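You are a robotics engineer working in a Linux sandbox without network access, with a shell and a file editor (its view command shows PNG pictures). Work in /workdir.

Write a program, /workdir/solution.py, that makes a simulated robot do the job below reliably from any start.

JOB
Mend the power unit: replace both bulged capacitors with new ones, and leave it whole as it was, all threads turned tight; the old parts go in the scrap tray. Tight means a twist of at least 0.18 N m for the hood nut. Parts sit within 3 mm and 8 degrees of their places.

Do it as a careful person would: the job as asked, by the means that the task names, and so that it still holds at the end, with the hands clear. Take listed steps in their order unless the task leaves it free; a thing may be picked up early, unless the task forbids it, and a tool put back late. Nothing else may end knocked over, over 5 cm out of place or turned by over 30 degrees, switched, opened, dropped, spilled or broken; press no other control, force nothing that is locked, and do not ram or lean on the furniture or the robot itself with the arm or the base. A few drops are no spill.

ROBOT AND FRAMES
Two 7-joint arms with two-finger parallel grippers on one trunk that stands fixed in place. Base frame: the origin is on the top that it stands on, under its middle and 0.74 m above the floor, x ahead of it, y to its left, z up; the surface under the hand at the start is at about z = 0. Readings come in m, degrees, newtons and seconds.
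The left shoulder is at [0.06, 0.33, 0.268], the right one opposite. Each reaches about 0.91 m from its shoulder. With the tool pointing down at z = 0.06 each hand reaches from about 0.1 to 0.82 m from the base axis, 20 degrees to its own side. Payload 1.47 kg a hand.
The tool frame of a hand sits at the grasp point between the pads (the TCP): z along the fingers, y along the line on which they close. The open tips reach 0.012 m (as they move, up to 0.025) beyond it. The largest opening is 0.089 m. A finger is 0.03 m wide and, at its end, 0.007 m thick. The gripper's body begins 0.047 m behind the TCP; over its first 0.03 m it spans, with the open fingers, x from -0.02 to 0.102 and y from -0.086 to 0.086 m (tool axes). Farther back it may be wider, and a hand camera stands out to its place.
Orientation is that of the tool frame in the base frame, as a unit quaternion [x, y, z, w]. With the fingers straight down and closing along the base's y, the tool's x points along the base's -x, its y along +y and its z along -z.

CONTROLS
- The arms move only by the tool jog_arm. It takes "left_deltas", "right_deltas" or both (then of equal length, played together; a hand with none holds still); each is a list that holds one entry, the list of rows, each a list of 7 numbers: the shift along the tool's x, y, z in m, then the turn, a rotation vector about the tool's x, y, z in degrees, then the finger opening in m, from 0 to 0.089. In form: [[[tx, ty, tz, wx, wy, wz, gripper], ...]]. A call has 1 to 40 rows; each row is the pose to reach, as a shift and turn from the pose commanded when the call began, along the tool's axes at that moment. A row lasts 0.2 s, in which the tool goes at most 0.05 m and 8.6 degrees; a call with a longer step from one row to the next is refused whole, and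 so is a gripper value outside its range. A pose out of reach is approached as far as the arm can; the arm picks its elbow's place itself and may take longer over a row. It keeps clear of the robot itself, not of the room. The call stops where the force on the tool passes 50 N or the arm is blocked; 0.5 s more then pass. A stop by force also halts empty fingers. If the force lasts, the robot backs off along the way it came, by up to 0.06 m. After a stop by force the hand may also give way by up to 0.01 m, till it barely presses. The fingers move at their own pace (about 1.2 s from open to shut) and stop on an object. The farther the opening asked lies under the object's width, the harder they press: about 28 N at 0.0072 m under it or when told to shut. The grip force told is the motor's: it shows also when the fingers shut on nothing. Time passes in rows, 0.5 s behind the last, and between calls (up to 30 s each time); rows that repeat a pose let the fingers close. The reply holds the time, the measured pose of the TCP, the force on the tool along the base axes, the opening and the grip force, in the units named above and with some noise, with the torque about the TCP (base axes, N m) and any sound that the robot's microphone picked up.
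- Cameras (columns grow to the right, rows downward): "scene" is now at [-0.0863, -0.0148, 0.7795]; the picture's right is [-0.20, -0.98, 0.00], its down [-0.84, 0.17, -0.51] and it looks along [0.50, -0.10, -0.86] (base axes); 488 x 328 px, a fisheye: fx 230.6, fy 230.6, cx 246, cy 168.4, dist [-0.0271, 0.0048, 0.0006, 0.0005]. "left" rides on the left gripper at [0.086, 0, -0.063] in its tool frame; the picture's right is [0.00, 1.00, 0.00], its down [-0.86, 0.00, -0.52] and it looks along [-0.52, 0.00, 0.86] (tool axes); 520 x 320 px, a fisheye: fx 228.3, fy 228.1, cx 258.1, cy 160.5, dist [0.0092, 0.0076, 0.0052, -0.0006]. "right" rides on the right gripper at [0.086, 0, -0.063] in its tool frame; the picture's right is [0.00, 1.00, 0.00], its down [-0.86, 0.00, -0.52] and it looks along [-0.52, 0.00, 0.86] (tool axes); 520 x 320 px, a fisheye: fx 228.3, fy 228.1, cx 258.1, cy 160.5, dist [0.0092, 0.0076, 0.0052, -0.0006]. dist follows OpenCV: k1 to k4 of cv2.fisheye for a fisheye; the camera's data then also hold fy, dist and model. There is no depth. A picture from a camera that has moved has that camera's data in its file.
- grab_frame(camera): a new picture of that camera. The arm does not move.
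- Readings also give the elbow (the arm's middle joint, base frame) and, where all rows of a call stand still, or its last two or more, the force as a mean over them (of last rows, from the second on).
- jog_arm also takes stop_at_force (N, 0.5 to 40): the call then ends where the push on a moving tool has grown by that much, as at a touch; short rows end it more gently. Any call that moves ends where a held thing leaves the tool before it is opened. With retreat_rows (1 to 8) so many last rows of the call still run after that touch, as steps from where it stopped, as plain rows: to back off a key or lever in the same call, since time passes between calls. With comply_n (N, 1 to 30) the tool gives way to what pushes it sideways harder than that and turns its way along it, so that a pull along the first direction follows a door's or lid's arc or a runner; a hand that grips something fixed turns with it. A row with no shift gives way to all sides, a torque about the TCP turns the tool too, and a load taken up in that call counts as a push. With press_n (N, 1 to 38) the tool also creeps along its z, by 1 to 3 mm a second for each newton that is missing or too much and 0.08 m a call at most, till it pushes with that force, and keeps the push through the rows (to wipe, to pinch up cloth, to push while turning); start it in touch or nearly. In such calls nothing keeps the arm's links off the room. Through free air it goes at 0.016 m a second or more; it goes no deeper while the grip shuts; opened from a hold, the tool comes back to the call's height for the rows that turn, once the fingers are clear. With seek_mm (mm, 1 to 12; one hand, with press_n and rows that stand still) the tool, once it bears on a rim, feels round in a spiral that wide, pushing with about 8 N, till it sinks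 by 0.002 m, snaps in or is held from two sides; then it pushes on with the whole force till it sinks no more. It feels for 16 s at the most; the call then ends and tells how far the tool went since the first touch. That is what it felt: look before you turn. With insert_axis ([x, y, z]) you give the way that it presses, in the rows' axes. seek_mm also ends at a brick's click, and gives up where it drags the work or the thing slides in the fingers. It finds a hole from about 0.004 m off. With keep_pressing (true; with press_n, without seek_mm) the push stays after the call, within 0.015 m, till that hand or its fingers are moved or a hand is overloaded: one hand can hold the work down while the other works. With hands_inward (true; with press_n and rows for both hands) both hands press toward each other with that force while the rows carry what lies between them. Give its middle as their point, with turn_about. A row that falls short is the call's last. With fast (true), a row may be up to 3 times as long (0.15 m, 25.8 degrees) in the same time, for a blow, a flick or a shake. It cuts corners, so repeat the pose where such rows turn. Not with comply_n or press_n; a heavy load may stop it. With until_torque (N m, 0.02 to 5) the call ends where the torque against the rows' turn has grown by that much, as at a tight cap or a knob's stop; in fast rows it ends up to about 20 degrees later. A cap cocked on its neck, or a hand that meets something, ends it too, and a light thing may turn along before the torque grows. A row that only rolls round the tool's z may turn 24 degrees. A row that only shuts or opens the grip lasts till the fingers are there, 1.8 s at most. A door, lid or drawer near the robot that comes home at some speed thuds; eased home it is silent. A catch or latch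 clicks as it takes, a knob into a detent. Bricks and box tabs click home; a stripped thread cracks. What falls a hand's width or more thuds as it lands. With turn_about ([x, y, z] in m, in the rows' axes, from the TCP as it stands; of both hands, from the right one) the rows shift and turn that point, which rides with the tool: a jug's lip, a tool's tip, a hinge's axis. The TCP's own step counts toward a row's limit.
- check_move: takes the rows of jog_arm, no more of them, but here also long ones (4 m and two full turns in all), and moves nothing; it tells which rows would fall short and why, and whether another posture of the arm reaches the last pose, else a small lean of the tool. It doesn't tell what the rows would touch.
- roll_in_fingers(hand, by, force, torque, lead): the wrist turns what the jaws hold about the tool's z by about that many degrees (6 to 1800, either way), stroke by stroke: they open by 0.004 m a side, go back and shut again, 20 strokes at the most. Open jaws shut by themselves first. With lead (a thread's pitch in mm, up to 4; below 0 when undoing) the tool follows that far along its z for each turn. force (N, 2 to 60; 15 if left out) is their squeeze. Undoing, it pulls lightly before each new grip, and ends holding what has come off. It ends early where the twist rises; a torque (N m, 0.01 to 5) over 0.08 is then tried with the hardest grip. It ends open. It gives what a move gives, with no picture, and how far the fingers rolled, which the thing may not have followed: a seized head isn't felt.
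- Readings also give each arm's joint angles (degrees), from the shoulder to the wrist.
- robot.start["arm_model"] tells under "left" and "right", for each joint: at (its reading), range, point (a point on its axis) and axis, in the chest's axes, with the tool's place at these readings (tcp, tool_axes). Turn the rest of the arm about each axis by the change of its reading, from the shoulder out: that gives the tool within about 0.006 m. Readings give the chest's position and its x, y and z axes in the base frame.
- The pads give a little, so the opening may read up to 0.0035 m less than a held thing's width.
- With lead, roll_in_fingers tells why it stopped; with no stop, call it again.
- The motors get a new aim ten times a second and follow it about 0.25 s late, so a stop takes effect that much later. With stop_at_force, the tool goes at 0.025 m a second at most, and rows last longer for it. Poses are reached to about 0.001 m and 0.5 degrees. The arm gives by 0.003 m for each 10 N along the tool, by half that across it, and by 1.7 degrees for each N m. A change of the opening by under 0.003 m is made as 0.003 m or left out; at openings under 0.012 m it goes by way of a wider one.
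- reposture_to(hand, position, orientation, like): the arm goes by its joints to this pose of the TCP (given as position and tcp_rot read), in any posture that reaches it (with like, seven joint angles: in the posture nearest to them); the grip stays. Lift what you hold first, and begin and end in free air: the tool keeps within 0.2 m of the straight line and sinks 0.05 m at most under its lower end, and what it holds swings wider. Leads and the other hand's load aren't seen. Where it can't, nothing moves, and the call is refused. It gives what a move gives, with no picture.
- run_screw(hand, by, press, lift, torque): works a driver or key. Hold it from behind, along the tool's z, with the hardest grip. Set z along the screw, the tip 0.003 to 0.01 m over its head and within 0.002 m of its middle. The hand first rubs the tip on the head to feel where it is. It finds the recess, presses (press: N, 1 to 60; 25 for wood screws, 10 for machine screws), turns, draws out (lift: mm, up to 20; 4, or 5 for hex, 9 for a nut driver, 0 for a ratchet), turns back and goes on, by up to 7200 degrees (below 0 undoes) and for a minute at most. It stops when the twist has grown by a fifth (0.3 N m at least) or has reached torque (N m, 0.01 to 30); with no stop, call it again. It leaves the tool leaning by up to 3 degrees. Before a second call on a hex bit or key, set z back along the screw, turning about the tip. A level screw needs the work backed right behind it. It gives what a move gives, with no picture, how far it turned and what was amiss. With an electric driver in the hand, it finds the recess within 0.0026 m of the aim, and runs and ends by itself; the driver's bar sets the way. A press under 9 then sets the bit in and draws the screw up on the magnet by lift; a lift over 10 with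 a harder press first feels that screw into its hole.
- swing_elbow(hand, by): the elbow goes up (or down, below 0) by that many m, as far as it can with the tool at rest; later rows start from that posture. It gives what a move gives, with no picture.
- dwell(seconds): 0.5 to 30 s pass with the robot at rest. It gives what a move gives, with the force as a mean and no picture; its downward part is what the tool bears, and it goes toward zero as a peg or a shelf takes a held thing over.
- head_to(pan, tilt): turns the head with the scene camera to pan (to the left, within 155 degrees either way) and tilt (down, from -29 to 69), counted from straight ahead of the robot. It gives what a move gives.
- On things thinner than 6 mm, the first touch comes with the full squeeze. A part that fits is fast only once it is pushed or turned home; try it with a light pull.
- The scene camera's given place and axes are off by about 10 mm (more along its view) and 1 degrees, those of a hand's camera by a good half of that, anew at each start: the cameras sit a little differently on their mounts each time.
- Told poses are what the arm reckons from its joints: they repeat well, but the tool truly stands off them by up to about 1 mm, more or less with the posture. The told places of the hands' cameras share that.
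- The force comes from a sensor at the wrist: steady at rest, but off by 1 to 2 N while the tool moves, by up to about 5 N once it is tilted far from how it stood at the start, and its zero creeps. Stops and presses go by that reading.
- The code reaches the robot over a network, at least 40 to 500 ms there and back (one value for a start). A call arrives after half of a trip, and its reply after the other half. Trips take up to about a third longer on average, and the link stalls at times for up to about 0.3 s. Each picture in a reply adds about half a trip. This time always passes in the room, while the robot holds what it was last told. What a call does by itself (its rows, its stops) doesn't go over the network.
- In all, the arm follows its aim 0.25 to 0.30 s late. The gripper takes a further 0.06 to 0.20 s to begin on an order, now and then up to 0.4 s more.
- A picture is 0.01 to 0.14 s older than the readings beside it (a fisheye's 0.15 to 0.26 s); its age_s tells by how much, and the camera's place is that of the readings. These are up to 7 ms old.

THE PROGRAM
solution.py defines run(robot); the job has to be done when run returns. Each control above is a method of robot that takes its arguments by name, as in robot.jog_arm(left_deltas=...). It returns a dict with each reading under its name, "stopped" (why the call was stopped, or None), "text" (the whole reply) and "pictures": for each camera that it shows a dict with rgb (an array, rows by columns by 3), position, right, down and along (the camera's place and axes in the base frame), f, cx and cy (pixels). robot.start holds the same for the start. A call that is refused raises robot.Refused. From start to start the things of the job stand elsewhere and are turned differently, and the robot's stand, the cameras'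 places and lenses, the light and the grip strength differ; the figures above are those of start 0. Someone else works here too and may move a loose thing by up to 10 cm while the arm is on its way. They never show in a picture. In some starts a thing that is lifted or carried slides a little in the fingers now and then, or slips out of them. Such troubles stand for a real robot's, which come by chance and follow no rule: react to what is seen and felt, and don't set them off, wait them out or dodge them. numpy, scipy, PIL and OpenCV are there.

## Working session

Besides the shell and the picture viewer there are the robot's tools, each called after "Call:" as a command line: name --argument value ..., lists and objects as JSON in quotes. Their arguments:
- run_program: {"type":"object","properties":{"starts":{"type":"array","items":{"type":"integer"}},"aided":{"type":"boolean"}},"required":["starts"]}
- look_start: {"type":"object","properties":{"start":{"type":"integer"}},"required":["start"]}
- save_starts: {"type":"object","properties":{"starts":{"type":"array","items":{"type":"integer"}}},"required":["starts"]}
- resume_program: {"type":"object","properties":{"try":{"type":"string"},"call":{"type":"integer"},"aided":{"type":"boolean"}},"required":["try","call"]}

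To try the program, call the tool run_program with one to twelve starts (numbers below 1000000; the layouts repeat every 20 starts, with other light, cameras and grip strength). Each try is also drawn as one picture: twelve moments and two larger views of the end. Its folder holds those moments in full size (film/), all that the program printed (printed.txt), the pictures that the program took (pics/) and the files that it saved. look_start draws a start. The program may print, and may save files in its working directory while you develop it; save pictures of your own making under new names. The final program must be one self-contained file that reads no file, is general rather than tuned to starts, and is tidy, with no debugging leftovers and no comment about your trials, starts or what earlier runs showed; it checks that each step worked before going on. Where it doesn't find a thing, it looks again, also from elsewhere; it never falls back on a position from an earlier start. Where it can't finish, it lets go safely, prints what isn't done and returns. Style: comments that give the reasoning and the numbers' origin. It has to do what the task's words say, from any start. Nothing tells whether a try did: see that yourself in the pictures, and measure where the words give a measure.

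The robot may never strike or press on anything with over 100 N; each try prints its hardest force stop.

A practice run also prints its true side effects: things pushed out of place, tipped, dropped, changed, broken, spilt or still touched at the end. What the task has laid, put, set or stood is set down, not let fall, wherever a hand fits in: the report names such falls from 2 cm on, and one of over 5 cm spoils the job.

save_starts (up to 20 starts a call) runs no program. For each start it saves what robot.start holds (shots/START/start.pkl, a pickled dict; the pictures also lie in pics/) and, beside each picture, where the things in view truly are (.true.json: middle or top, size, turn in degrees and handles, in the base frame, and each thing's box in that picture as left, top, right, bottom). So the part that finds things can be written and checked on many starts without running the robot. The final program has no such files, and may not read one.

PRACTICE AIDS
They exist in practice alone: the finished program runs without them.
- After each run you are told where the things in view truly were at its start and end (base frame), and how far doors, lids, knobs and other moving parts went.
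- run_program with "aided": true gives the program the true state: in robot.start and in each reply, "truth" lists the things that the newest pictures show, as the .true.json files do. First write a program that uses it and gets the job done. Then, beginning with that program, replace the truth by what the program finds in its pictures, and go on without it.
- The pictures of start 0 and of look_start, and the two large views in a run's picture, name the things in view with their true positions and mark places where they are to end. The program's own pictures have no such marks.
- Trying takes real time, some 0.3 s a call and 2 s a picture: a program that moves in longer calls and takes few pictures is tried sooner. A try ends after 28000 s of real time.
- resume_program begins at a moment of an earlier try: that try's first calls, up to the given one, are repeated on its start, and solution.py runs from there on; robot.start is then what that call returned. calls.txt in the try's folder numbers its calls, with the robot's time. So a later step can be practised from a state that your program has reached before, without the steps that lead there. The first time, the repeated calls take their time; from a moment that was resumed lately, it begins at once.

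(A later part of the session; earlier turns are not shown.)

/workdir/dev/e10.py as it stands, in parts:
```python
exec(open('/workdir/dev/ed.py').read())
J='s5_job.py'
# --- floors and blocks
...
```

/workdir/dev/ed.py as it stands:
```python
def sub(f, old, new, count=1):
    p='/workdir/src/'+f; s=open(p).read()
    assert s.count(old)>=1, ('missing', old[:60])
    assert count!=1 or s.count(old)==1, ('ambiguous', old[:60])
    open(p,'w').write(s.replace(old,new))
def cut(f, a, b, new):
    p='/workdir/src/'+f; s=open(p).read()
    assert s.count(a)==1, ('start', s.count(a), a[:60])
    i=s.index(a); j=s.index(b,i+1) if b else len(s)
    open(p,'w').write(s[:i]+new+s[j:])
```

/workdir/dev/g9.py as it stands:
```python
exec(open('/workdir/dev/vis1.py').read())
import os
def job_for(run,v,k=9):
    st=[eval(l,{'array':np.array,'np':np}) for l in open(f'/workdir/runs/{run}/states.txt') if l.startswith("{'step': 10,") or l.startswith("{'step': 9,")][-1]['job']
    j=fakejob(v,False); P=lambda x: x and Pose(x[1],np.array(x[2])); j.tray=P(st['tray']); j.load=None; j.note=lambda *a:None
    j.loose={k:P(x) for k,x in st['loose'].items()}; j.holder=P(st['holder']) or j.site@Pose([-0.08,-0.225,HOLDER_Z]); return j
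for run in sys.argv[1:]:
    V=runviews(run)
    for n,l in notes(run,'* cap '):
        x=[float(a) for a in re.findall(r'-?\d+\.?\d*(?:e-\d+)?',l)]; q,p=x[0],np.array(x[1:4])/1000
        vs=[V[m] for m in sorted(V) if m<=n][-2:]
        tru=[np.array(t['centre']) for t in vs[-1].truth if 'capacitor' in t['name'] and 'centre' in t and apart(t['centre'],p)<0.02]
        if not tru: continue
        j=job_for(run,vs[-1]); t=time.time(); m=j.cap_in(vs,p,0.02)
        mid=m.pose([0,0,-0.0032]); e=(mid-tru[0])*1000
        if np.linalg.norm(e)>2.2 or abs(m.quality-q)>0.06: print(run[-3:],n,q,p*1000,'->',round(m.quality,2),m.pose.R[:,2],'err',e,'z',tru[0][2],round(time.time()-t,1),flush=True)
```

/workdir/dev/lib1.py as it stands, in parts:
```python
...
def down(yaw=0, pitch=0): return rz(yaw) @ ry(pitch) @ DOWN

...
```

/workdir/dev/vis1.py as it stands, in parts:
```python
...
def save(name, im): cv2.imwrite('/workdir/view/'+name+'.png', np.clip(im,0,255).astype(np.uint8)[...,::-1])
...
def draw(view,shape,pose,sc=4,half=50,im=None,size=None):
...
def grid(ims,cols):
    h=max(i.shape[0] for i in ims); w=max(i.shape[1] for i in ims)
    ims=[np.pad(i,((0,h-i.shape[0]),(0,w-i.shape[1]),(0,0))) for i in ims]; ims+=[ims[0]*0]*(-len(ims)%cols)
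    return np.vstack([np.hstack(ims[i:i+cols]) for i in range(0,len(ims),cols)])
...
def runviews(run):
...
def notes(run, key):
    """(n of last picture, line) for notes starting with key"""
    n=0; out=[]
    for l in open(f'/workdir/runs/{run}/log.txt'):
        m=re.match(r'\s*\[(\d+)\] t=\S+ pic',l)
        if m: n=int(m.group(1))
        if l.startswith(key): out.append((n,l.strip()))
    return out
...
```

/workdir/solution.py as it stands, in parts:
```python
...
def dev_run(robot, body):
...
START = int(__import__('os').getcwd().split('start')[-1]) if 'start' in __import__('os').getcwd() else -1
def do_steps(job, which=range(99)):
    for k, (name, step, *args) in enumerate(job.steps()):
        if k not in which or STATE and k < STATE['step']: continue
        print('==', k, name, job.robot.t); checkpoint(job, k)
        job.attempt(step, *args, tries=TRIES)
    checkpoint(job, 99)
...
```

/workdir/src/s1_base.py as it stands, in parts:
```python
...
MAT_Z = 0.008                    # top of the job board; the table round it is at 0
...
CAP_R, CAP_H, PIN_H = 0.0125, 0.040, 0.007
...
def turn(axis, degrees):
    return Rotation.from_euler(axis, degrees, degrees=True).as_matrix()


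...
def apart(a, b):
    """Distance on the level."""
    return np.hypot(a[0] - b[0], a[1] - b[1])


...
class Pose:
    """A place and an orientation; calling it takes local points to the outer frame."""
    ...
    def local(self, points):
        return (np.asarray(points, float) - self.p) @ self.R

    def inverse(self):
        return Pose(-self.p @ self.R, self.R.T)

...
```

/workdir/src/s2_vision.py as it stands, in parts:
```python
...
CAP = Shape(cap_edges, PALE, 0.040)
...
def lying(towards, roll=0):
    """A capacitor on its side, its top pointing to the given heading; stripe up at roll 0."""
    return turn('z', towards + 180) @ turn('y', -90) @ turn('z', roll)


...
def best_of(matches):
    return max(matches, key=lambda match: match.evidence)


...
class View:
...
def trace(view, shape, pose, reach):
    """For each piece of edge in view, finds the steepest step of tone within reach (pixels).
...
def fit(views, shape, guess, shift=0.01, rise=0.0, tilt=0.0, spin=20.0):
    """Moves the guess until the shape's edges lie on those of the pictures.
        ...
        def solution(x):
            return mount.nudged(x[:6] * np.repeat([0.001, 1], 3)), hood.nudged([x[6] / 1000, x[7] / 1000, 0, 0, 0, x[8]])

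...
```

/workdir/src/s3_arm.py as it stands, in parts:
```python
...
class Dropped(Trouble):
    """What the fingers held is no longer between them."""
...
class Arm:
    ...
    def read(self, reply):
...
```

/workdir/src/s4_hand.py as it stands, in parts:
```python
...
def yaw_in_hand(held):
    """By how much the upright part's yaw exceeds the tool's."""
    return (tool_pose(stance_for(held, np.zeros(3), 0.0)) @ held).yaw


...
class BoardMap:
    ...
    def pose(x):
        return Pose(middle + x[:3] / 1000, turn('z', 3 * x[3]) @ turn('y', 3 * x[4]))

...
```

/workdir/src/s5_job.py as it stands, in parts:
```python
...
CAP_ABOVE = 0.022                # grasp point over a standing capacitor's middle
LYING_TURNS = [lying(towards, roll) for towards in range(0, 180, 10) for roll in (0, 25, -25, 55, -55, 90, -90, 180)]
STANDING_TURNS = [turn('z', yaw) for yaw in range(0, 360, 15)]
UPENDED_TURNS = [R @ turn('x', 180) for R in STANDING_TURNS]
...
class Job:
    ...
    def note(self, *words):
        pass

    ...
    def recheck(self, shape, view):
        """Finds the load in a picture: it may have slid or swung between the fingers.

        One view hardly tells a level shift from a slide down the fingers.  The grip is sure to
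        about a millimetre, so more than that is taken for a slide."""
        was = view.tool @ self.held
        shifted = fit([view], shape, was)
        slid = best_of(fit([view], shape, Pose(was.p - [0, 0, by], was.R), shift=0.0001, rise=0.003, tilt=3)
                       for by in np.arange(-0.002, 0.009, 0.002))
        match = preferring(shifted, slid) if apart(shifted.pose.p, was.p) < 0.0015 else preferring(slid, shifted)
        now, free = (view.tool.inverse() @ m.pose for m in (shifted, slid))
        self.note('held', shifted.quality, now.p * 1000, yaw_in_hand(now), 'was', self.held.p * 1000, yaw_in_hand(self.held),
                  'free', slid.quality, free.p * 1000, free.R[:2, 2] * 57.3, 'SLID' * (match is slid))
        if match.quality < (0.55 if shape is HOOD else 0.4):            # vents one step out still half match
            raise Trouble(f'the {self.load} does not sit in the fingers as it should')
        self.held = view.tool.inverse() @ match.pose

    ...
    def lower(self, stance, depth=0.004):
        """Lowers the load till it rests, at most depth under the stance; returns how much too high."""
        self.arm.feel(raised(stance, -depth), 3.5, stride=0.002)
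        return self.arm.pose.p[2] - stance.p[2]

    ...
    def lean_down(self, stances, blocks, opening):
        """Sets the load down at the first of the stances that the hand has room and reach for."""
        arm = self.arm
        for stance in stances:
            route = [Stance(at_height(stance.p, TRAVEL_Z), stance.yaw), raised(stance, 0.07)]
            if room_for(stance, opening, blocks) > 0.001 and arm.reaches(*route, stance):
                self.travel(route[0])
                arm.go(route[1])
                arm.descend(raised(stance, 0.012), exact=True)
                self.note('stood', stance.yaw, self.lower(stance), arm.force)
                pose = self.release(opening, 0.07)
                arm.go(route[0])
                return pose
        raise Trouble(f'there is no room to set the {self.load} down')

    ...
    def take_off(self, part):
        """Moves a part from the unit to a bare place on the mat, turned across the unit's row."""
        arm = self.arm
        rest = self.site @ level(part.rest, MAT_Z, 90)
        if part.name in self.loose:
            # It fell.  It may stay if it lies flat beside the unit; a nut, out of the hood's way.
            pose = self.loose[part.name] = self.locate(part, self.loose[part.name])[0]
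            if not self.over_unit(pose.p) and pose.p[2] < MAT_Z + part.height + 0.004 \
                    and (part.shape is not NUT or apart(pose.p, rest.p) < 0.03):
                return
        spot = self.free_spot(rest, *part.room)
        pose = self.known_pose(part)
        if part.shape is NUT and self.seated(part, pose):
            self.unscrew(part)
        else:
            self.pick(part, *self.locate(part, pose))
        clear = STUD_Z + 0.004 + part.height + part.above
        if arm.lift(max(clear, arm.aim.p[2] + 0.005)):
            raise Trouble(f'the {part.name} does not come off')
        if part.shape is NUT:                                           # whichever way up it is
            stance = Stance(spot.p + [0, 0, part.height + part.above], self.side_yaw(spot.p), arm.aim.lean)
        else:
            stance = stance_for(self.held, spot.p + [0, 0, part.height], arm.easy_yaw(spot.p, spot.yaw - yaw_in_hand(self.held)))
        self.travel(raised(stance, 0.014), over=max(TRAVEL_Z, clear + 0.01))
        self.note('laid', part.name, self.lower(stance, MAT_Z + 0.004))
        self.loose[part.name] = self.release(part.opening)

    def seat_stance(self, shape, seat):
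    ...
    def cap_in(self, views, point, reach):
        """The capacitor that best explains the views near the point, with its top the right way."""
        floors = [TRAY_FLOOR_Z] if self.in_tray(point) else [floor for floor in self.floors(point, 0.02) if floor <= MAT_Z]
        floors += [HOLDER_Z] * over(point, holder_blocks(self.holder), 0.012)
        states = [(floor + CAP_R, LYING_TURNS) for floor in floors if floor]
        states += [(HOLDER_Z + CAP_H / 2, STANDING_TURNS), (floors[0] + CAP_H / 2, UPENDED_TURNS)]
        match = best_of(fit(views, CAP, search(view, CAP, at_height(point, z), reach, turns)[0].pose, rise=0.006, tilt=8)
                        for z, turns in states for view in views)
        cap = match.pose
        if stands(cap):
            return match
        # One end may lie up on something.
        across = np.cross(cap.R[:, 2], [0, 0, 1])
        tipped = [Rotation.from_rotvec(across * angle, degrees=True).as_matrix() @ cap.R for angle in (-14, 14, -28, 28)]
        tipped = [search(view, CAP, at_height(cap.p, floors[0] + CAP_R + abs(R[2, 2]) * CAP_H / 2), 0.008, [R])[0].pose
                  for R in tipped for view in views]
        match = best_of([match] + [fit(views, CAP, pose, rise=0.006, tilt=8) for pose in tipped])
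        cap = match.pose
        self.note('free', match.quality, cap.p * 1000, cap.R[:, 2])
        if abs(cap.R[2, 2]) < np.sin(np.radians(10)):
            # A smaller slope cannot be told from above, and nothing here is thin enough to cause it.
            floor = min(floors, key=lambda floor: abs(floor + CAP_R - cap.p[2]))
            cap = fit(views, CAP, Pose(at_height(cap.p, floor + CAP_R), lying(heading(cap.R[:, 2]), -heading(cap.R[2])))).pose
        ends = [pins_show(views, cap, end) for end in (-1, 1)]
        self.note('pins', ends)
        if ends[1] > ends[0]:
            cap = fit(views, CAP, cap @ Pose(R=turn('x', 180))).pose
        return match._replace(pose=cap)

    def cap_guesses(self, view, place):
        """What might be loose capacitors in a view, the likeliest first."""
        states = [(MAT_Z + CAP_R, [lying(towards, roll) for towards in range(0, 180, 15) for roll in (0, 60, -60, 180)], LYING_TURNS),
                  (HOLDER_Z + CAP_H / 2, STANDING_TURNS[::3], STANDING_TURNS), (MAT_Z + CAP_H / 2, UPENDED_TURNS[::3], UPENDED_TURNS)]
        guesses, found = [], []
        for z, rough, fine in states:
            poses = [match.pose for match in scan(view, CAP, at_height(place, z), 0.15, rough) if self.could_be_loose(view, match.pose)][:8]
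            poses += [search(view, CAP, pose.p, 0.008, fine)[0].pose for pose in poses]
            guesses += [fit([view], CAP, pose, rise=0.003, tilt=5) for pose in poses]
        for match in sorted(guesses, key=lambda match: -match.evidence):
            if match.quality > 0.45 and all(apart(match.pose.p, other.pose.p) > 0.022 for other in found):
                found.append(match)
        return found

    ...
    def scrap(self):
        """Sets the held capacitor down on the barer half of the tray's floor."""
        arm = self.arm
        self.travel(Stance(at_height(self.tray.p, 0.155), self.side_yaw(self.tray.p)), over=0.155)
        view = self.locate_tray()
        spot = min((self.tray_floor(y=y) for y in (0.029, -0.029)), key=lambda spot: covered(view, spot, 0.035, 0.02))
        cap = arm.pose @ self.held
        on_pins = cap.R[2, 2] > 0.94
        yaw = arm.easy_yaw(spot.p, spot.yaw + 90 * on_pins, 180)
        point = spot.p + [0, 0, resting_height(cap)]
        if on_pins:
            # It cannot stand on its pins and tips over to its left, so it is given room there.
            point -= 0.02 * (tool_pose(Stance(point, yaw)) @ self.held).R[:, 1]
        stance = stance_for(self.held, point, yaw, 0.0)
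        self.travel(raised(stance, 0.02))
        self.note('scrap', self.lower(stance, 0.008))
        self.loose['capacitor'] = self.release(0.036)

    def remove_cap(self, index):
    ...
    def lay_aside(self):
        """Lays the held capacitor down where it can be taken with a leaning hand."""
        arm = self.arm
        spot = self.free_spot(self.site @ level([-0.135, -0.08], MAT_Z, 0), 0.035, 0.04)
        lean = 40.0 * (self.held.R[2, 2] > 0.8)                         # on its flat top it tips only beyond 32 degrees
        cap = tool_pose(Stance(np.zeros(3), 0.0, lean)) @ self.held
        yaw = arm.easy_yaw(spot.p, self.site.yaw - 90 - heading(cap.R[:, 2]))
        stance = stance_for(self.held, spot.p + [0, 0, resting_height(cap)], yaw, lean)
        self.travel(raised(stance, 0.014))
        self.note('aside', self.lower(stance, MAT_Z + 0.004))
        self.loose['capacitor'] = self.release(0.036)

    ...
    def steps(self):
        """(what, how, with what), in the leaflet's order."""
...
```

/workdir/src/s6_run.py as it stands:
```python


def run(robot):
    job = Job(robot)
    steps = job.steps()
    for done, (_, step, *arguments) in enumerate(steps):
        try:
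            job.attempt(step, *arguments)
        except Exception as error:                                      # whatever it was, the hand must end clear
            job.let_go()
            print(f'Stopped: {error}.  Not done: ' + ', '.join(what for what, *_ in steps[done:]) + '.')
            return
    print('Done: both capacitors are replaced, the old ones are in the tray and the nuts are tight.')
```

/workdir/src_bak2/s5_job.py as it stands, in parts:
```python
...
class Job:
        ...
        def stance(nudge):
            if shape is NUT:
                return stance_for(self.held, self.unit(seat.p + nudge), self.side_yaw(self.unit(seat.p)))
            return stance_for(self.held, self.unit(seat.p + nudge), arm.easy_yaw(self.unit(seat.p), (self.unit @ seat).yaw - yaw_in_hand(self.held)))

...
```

```bash
cd /workdir
python3 - <<'E'
exec(open('/workdir/dev/ed.py').read())
sub('s5_job.py',"for floor in floors if floor]\n","for floor in floors]\n")
E
cat > dev/g10.py <<'E'
exec(open('/workdir/dev/g9.py').read().split('for run in sys.argv')[0])
ims=[]
for run,ns in (('024_start126',(239,275,291,301,336)),('024_start124',(311,)),('024_start138',(233,251))):
    V=runviews(run)
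    for n,l in notes(run,'* cap '):
        if n not in ns: continue
        x=[float(a) for a in re.findall(r'-?\d+\.?\d*(?:e-\d+)?',l)]; q,p=x[0],np.array(x[1:4])/1000
        vs=[V[m] for m in sorted(V) if m<=n][-2:]
        tru=[np.array(t['centre']) for t in vs[-1].truth if 'capacitor' in t['name'] and 'centre' in t and apart(t['centre'],p)<0.02]
        j=job_for(run,vs[-1]); m=j.cap_in(vs,p,0.02)
        print(run,n,m.quality,m.pose.p*1000,tru[0]*1000)
        ims+=[draw(v,CAP,m.pose,size=300) for v in vs]
save('a',grid(ims,4))
E
python3 dev/g10.py
```

```text
024_start126 239 0.6181081733942734 [314.31 -52.5   20.5 ] [319. -52.  20.]
024_start126 275 0.544349709933198 [311.01 -45.3   27.87] [316. -49.  20.]
024_start126 291 0.6334256325999184 [312.23 -48.64  27.7 ] [316. -49.  20.]
024_start126 301 0.5201863020978875 [312.89 -49.65  27.84] [316. -49.  20.]
024_start126 336 0.4246099864896321 [314.99 -81.61  20.5 ] [304. -87.  20.]
024_start124 311 0.6010984865429041 [271.97  -6.01  27.76] [267.   7.  20.]
024_start138 233 0.6656097495579044 [ 215.88 -323.32   20.5 ] [ 220. -328.   12.]
024_start138 251 0.6231405000937417 [ 216.26 -320.84   20.5 ] [ 220. -328.   12.]
```

View /workdir/view/a.png

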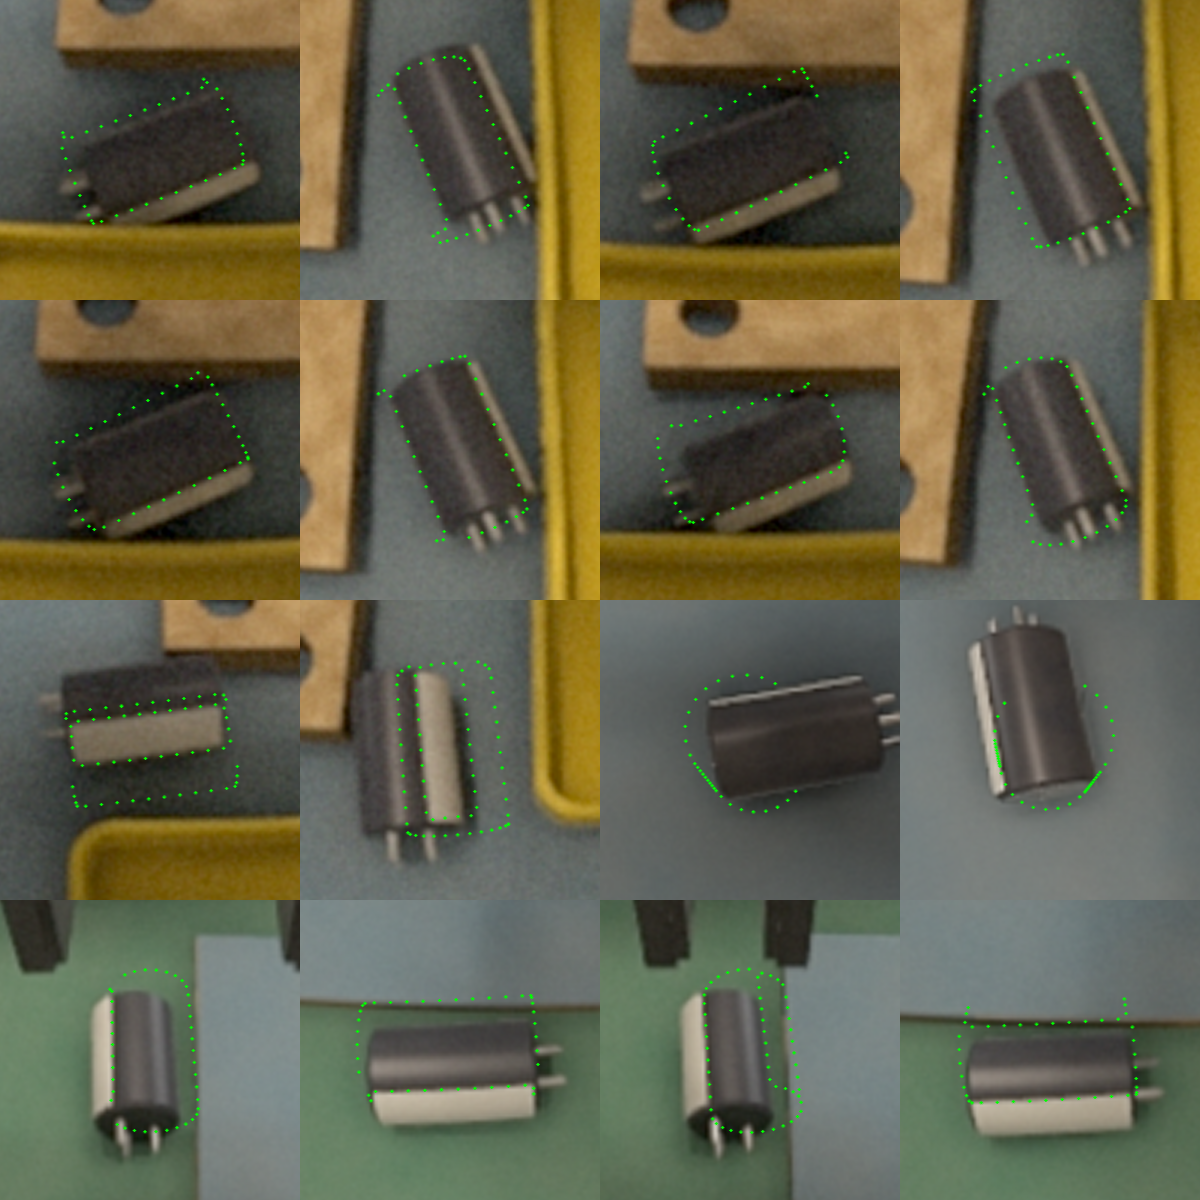

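```bash
cd /workdir
cat > dev/g11.py <<'E'
exec(open('/workdir/dev/g9.py').read().split('for run in sys.argv')[0])
ims=[]
for run,ns in (('024_start126',(239,275,291,301,336)),('024_start124',(311,)),('024_start138',(233,251))):
    V=runviews(run)
    for n,l in notes(run,'* cap '):
        if n not in ns: continue
        x=[float(a) for a in re.findall(r'-?\d+\.?\d*(?:e-\d+)?',l)]; q,p=x[0],np.array(x[1:4])/1000
        vs=[V[m] for m in sorted(V) if m<=n][-2:]
        tru=[np.array(t['centre']) for t in vs[-1].truth if 'capacitor' in t['name'] and 'centre' in t and apart(t['centre'],p)<0.02][0]
        j=job_for(run,vs[-1]); m=j.cap_in(vs,p,0.02)
        best=None
        for tw in range(0,360,10):
            for roll in range(0,360,15):
                R=lying(tw,roll); P=Pose(tru+R@[0,0,0.0032]+[0,0,0.0005],R)
                e=sum((lambda f: f[2]@(f[5]-0.4) if f else 0)(trace(v,CAP,P,0.125)) for v in vs)
                if best is None or e>best[0]: best=(e,P,tw,roll)
        b=best_of(fit(vs,CAP,best[1]@Pose(R=turn('z',r))) for r in (-10,0,10))
        print(run,n,'found',round(m.quality,2),round(m.evidence),'true',round(b.quality,2),round(b.evidence),best[2:],(b.pose([0,0,-0.0032])-tru)*1000)
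        ims+=[draw(v,CAP,b.pose,size=300) for v in vs]
save('a',grid(ims,4))
E
python3 dev/g11.py
```

```text
024_start126 239 found 0.62 77 true 0.79 131 (110, 75) [0.53 0.72 0.5 ]
024_start126 275 found 0.54 49 true 0.77 125 (110, 75) [0.38 0.81 0.5 ]
024_start126 291 found 0.63 79 true 0.71 106 (110, 75) [0.58 0.31 0.5 ]
024_start126 301 found 0.52 40 true 0.75 117 (110, 75) [ 0.39 -0.09  0.5 ]
024_start126 336 found 0.42 14 true 0.49 41 (100, 60) [-0.04 -0.09  0.5 ]
024_start124 311 found 0.6 42 true 0.83 148 (280, 75) [-0.74  0.16  0.5 ]
024_start138 233 found 0.67 84 true 0.53 52 (180, 300) [-0.09 -0.35  0.5 ]
024_start138 251 found 0.62 85 true 0.5 39 (180, 300) [ 0.01 -0.28  0.5 ]
```

View /workdir/view/a.png

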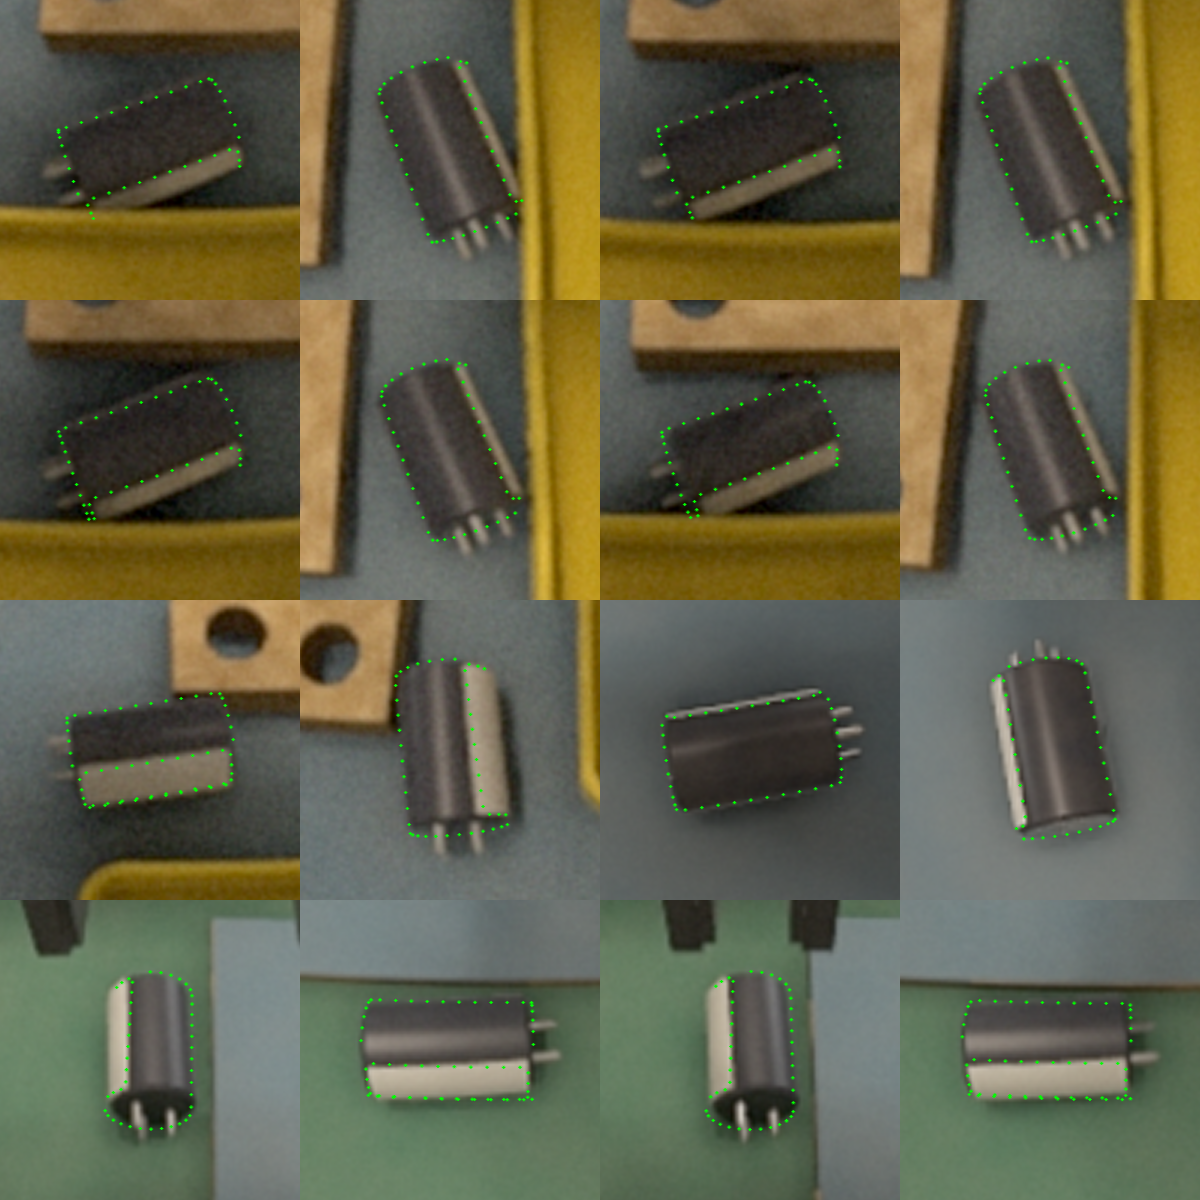

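```bash
cd /workdir
python3 - <<'E'
exec(open('/workdir/dev/ed.py').read())
sub('s5_job.py',"LYING_TURNS = [lying(towards, roll) for towards in range(0, 180, 10) for roll in (0, 25, -25, 55, -55, 90, -90, 180)]\n",
"""# With its stripe up, to either side, or down.  The stripe's edge is easily taken for the body's,
# so each group is searched by itself.
LYING_GROUPS = [[lying(towards, roll) for towards in range(0, 180, 10) for roll in rolls]
                for rolls in ((0, 25, -25), (50, 72, 95), (-50, -72, -95), (180,))]
""")
sub('s5_job.py',"states = [(floor + CAP_R, LYING_TURNS) for floor in floors]","states = [(floor + CAP_R, turns) for floor in floors for turns in LYING_GROUPS]")
sub('s5_job.py',"for roll in (0, 60, -60, 180)], LYING_TURNS),","for roll in (0, 60, -60, 180)], sum(LYING_GROUPS, [])),")
E
R=($(ls runs | grep '^024')); (timeout 570 python3 dev/g9.py ${R[@]:0:6} > /tmp/g9a.txt 2>&1 &) ; timeout 570 python3 dev/g9.py ${R[@]:6:6} > /tmp/g9b.txt 2>&1; while pgrep -f g9.py >/dev/null; do sleep 2; done; cat /tmp/g9a.txt /tmp/g9b.txt
```

```text
122 220 0.78 [265.48   7.03  20.5 ] -> 0.87 [-0.08 -1.    0.  ] err [-0.72  0.3   0.5 ] z 0.02 1.8
123 170 0.48 [ 425.13 -106.62   20.5 ] -> 0.73 [ 1.   -0.01  0.  ] err [1.35 0.29 0.5 ] z 0.024 2.1
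123 180 0.87 [ 360.66 -239.97   20.5 ] -> 0.87 [ 1.   -0.01  0.  ] err [1.47 2.07 0.5 ] z 0.02 3.3
123 201 0.9 [ 361.08 -229.75   20.5 ] -> 0.9 [ 1.   -0.04 -0.  ] err [1.87 1.37 0.5 ] z 0.02 2.0
123 238 0.42 [ 290.63 -159.75   20.5 ] -> 0.76 [-0.07  0.01 -1.  ] err [0.49 0.68 1.33] z 0.032 3.1
123 336 0.48 [ 280.68 -154.96   20.5 ] -> 0.84 [-0.  0. -1.] err [ 0.98  0.88 -0.54] z 0.032 1.7
123 369 0.42 [259.17  28.34  29.57] -> 0.86 [-0. -0. -1.] err [ 0.25  0.58 -0.96] z 0.032 1.7
124 293 0.52 [270.8    1.54  20.5 ] -> 0.87 [ 0.2  -0.98 -0.  ] err [-0.75  0.15  0.5 ] z 0.02 1.8
124 311 0.5 [270.75   1.57  20.5 ] -> 0.85 [ 0.19 -0.98 -0.  ] err [-0.79  0.13  0.5 ] z 0.02 1.9
124 329 0.72 [270.36   1.37  20.5 ] -> 0.85 [ 0.19 -0.98 -0.  ] err [-0.56  0.24  0.5 ] z 0.02 1.9
124 348 0.49 [273.42   0.38  20.99] -> 0.88 [ 0.21 -0.98 -0.  ] err [-0.31  0.12  0.5 ] z 0.02 1.8
126 173 0.65 [315.18 -49.96  25.55] -> 0.8 [-0.38  0.93  0.  ] err [0.33 0.91 0.5 ] z 0.02 1.9
126 239 0.62 [317.71 -52.47  36.5 ] -> 0.82 [-0.37  0.93  0.  ] err [0.49 0.82 0.5 ] z 0.02 2.0
126 255 0.63 [313.9  -52.21  20.5 ] -> 0.82 [-0.37  0.93 -0.  ] err [0.21 0.65 0.5 ] z 0.02 1.9
126 275 0.51 [314.03 -49.31  36.5 ] -> 0.81 [-0.39  0.92  0.  ] err [0.29 0.6  0.5 ] z 0.02 1.9
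126 291 0.52 [321.65 -55.03  20.5 ] -> 0.76 [-0.39  0.92  0.  ] err [ 0.72 -0.05  0.5 ] z 0.02 1.9
126 301 0.51 [312.93 -48.26  20.5 ] -> 0.75 [-0.39  0.92  0.  ] err [ 0.4 -0.1  0.5] z 0.02 1.9
126 328 0.55 [304.74 -83.51  20.5 ] -> 0.72 [-0.08  0.97  0.22] err [-3.19  1.78 -0.3 ] z 0.02 1.7
126 336 0.54 [307.66 -83.44  20.5 ] -> 0.61 [-0.15  0.99  0.  ] err [4.19 1.09 0.5 ] z 0.02 1.8
126 368 0.52 [304.5  -83.89  20.5 ] -> 0.63 [-0.15  0.99  0.  ] err [-2.25 -0.33  0.5 ] z 0.02 1.8
126 461 0.81 [271.08   7.14  36.5 ] -> 0.9 [-0.05 -1.   -0.  ] err [-1.16 -0.03  0.5 ] z 0.036 3.0
132 328 0.76 [233.58  70.89  20.5 ] -> 0.84 [-0.11 -0.99  0.  ] err [1.67 0.07 0.5 ] z 0.02 2.0
136 176 0.42 [309.01 -28.67  20.5 ] -> 0.87 [ 0.49 -0.87 -0.  ] err [ 0.93 -1.23  0.5 ] z 0.036 2.9
138 233 0.67 [ 215.97 -323.34   20.5 ] -> 0.61 [-0.97 -0.06  0.23] err [ 0.57  6.92 15.38] z 0.012 2.9
138 251 0.62 [ 216.27 -320.83   20.5 ] -> 0.62 [-0.98 -0.08  0.18] err [-0.24  6.98 12.27] z 0.012 2.8
```

```bash
cd /workdir
python3 - <<'E'
exec(open('/workdir/dev/ed.py').read())
f='s5_job.py'
sub(f,"                self.note('stood', stance.yaw, self.lower(stance), arm.force)\n","                self.lower(stance)\n                self.note('stood', stance.yaw, arm.pose.p[2] - stance.p[2], arm.force)\n")
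sub(f,"        self.note('laid', part.name, self.lower(stance, MAT_Z + 0.004))\n","        self.lower(stance, MAT_Z + 0.004)\n        self.note('laid', part.name, arm.pose.p[2] - stance.p[2])\n")
sub(f,"        self.note('scrap', self.lower(stance, 0.008))\n","        self.lower(stance, 0.008)\n        self.note('scrap', arm.pose.p[2] - stance.p[2])\n")
sub(f,"        self.note('aside', self.lower(stance, MAT_Z + 0.004))\n","        self.lower(stance, MAT_Z + 0.004)\n        self.note('aside', arm.pose.p[2] - stance.p[2])\n")
sub(f,"""        now, free = (view.tool.inverse() @ m.pose for m in (shifted, slid))
        self.note('held', shifted.quality, now.p * 1000, yaw_in_hand(now), 'was', self.held.p * 1000, yaw_in_hand(self.held),
                  'free', slid.quality, free.p * 1000, free.R[:2, 2] * 57.3, 'SLID' * (match is slid))
""","""        self.note('held', shifted.quality, (now := view.tool.inverse() @ shifted.pose).p * 1000, yaw_in_hand(now), 'was', self.held.p * 1000, yaw_in_hand(self.held),
                  'free', slid.quality, (free := view.tool.inverse() @ slid.pose).p * 1000, free.R[:2, 2] * 57.3, 'SLID' * (match is slid))
""")
E
cat > final.sh <<'E'
#!/bin/bash
# builds the final solution.py: no hooks, no notes
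cd /workdir/src
cat s1_base.py s2_vision.py s3_arm.py s4_hand.py s5_job.py s6_run.py > /tmp/raw.py
python3 - <<'P'
import ast
s=open('/tmp/raw.py').read(); L=s.split('\n'); drop=set()
for n in ast.walk(ast.parse(s)):
    if isinstance(n,ast.Expr) and isinstance(n.value,ast.Call) and getattr(n.value.func,'attr','')=='note': drop|=set(range(n.lineno-1,n.end_lineno))
    if isinstance(n,ast.FunctionDef) and n.name=='note': drop|=set(range(n.lineno-1,n.end_lineno+1))
out='\n'.join(l for i,l in enumerate(L) if i not in drop).rstrip('\n')+'\n'
ast.parse(out); assert 'note(' not in out
open('/workdir/solution.py','w').write(out); print(out.count('\n'),'lines; longest',max(map(len,out.split('\n'))))
P
E
chmod +x final.sh; ./final.sh
cat > src/d_fault.py <<'E'
CAP_T, TRIES = 2200, 6
def body(job):
    rng = np.random.default_rng(START + 7)
    w = np.array([1.5, 1.5, 1, 1, 0.2, 0.2, 1, 1, 1, 1, 1.5, 1.5])
    targets = set(rng.choice([2, 3, 4, 5, 7, 8, 9, 10, 11, 12, 13, 14], 4, replace=False, p=w / w.sum()).tolist())
    print('* targets', targets)
    arm, play, now = job.arm, job.arm.play, [0]
    def faulty(rows, **options):
        length = np.linalg.norm(rows[-1][0].p - arm.aim.p)
        if now[0] in targets and job.load and arm.holding and length > 0.03 and len(rows) < 33 and rng.random() < 0.5 and 'press_n' not in options:
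            k = int(rng.integers(0, len(rows)))
            if rows[k][0].p[2] > 0.08:
                targets.discard(now[0])
                print('== DROP', job.load, np.round(job.unit.local(rows[k][0].p) * 1000))
                rows = rows[:k] + [(rows[k][0], arm.holding + 0.012), (rows[k][0], arm.holding + 0.012), (rows[k][0], 0)]
                play(rows, **options)
                arm.holding = None
                raise Dropped('the part slipped out of the fingers')
        return play(rows, **options)
    arm.play = faulty
    for k in range(99):
        if k < len(job.steps()):
            now[0] = k; do_steps(job, [k])
def run(robot): dev_run(robot, body)
E
./mk.sh d_fault.py
```

```text
2004 lines; longest 146
```

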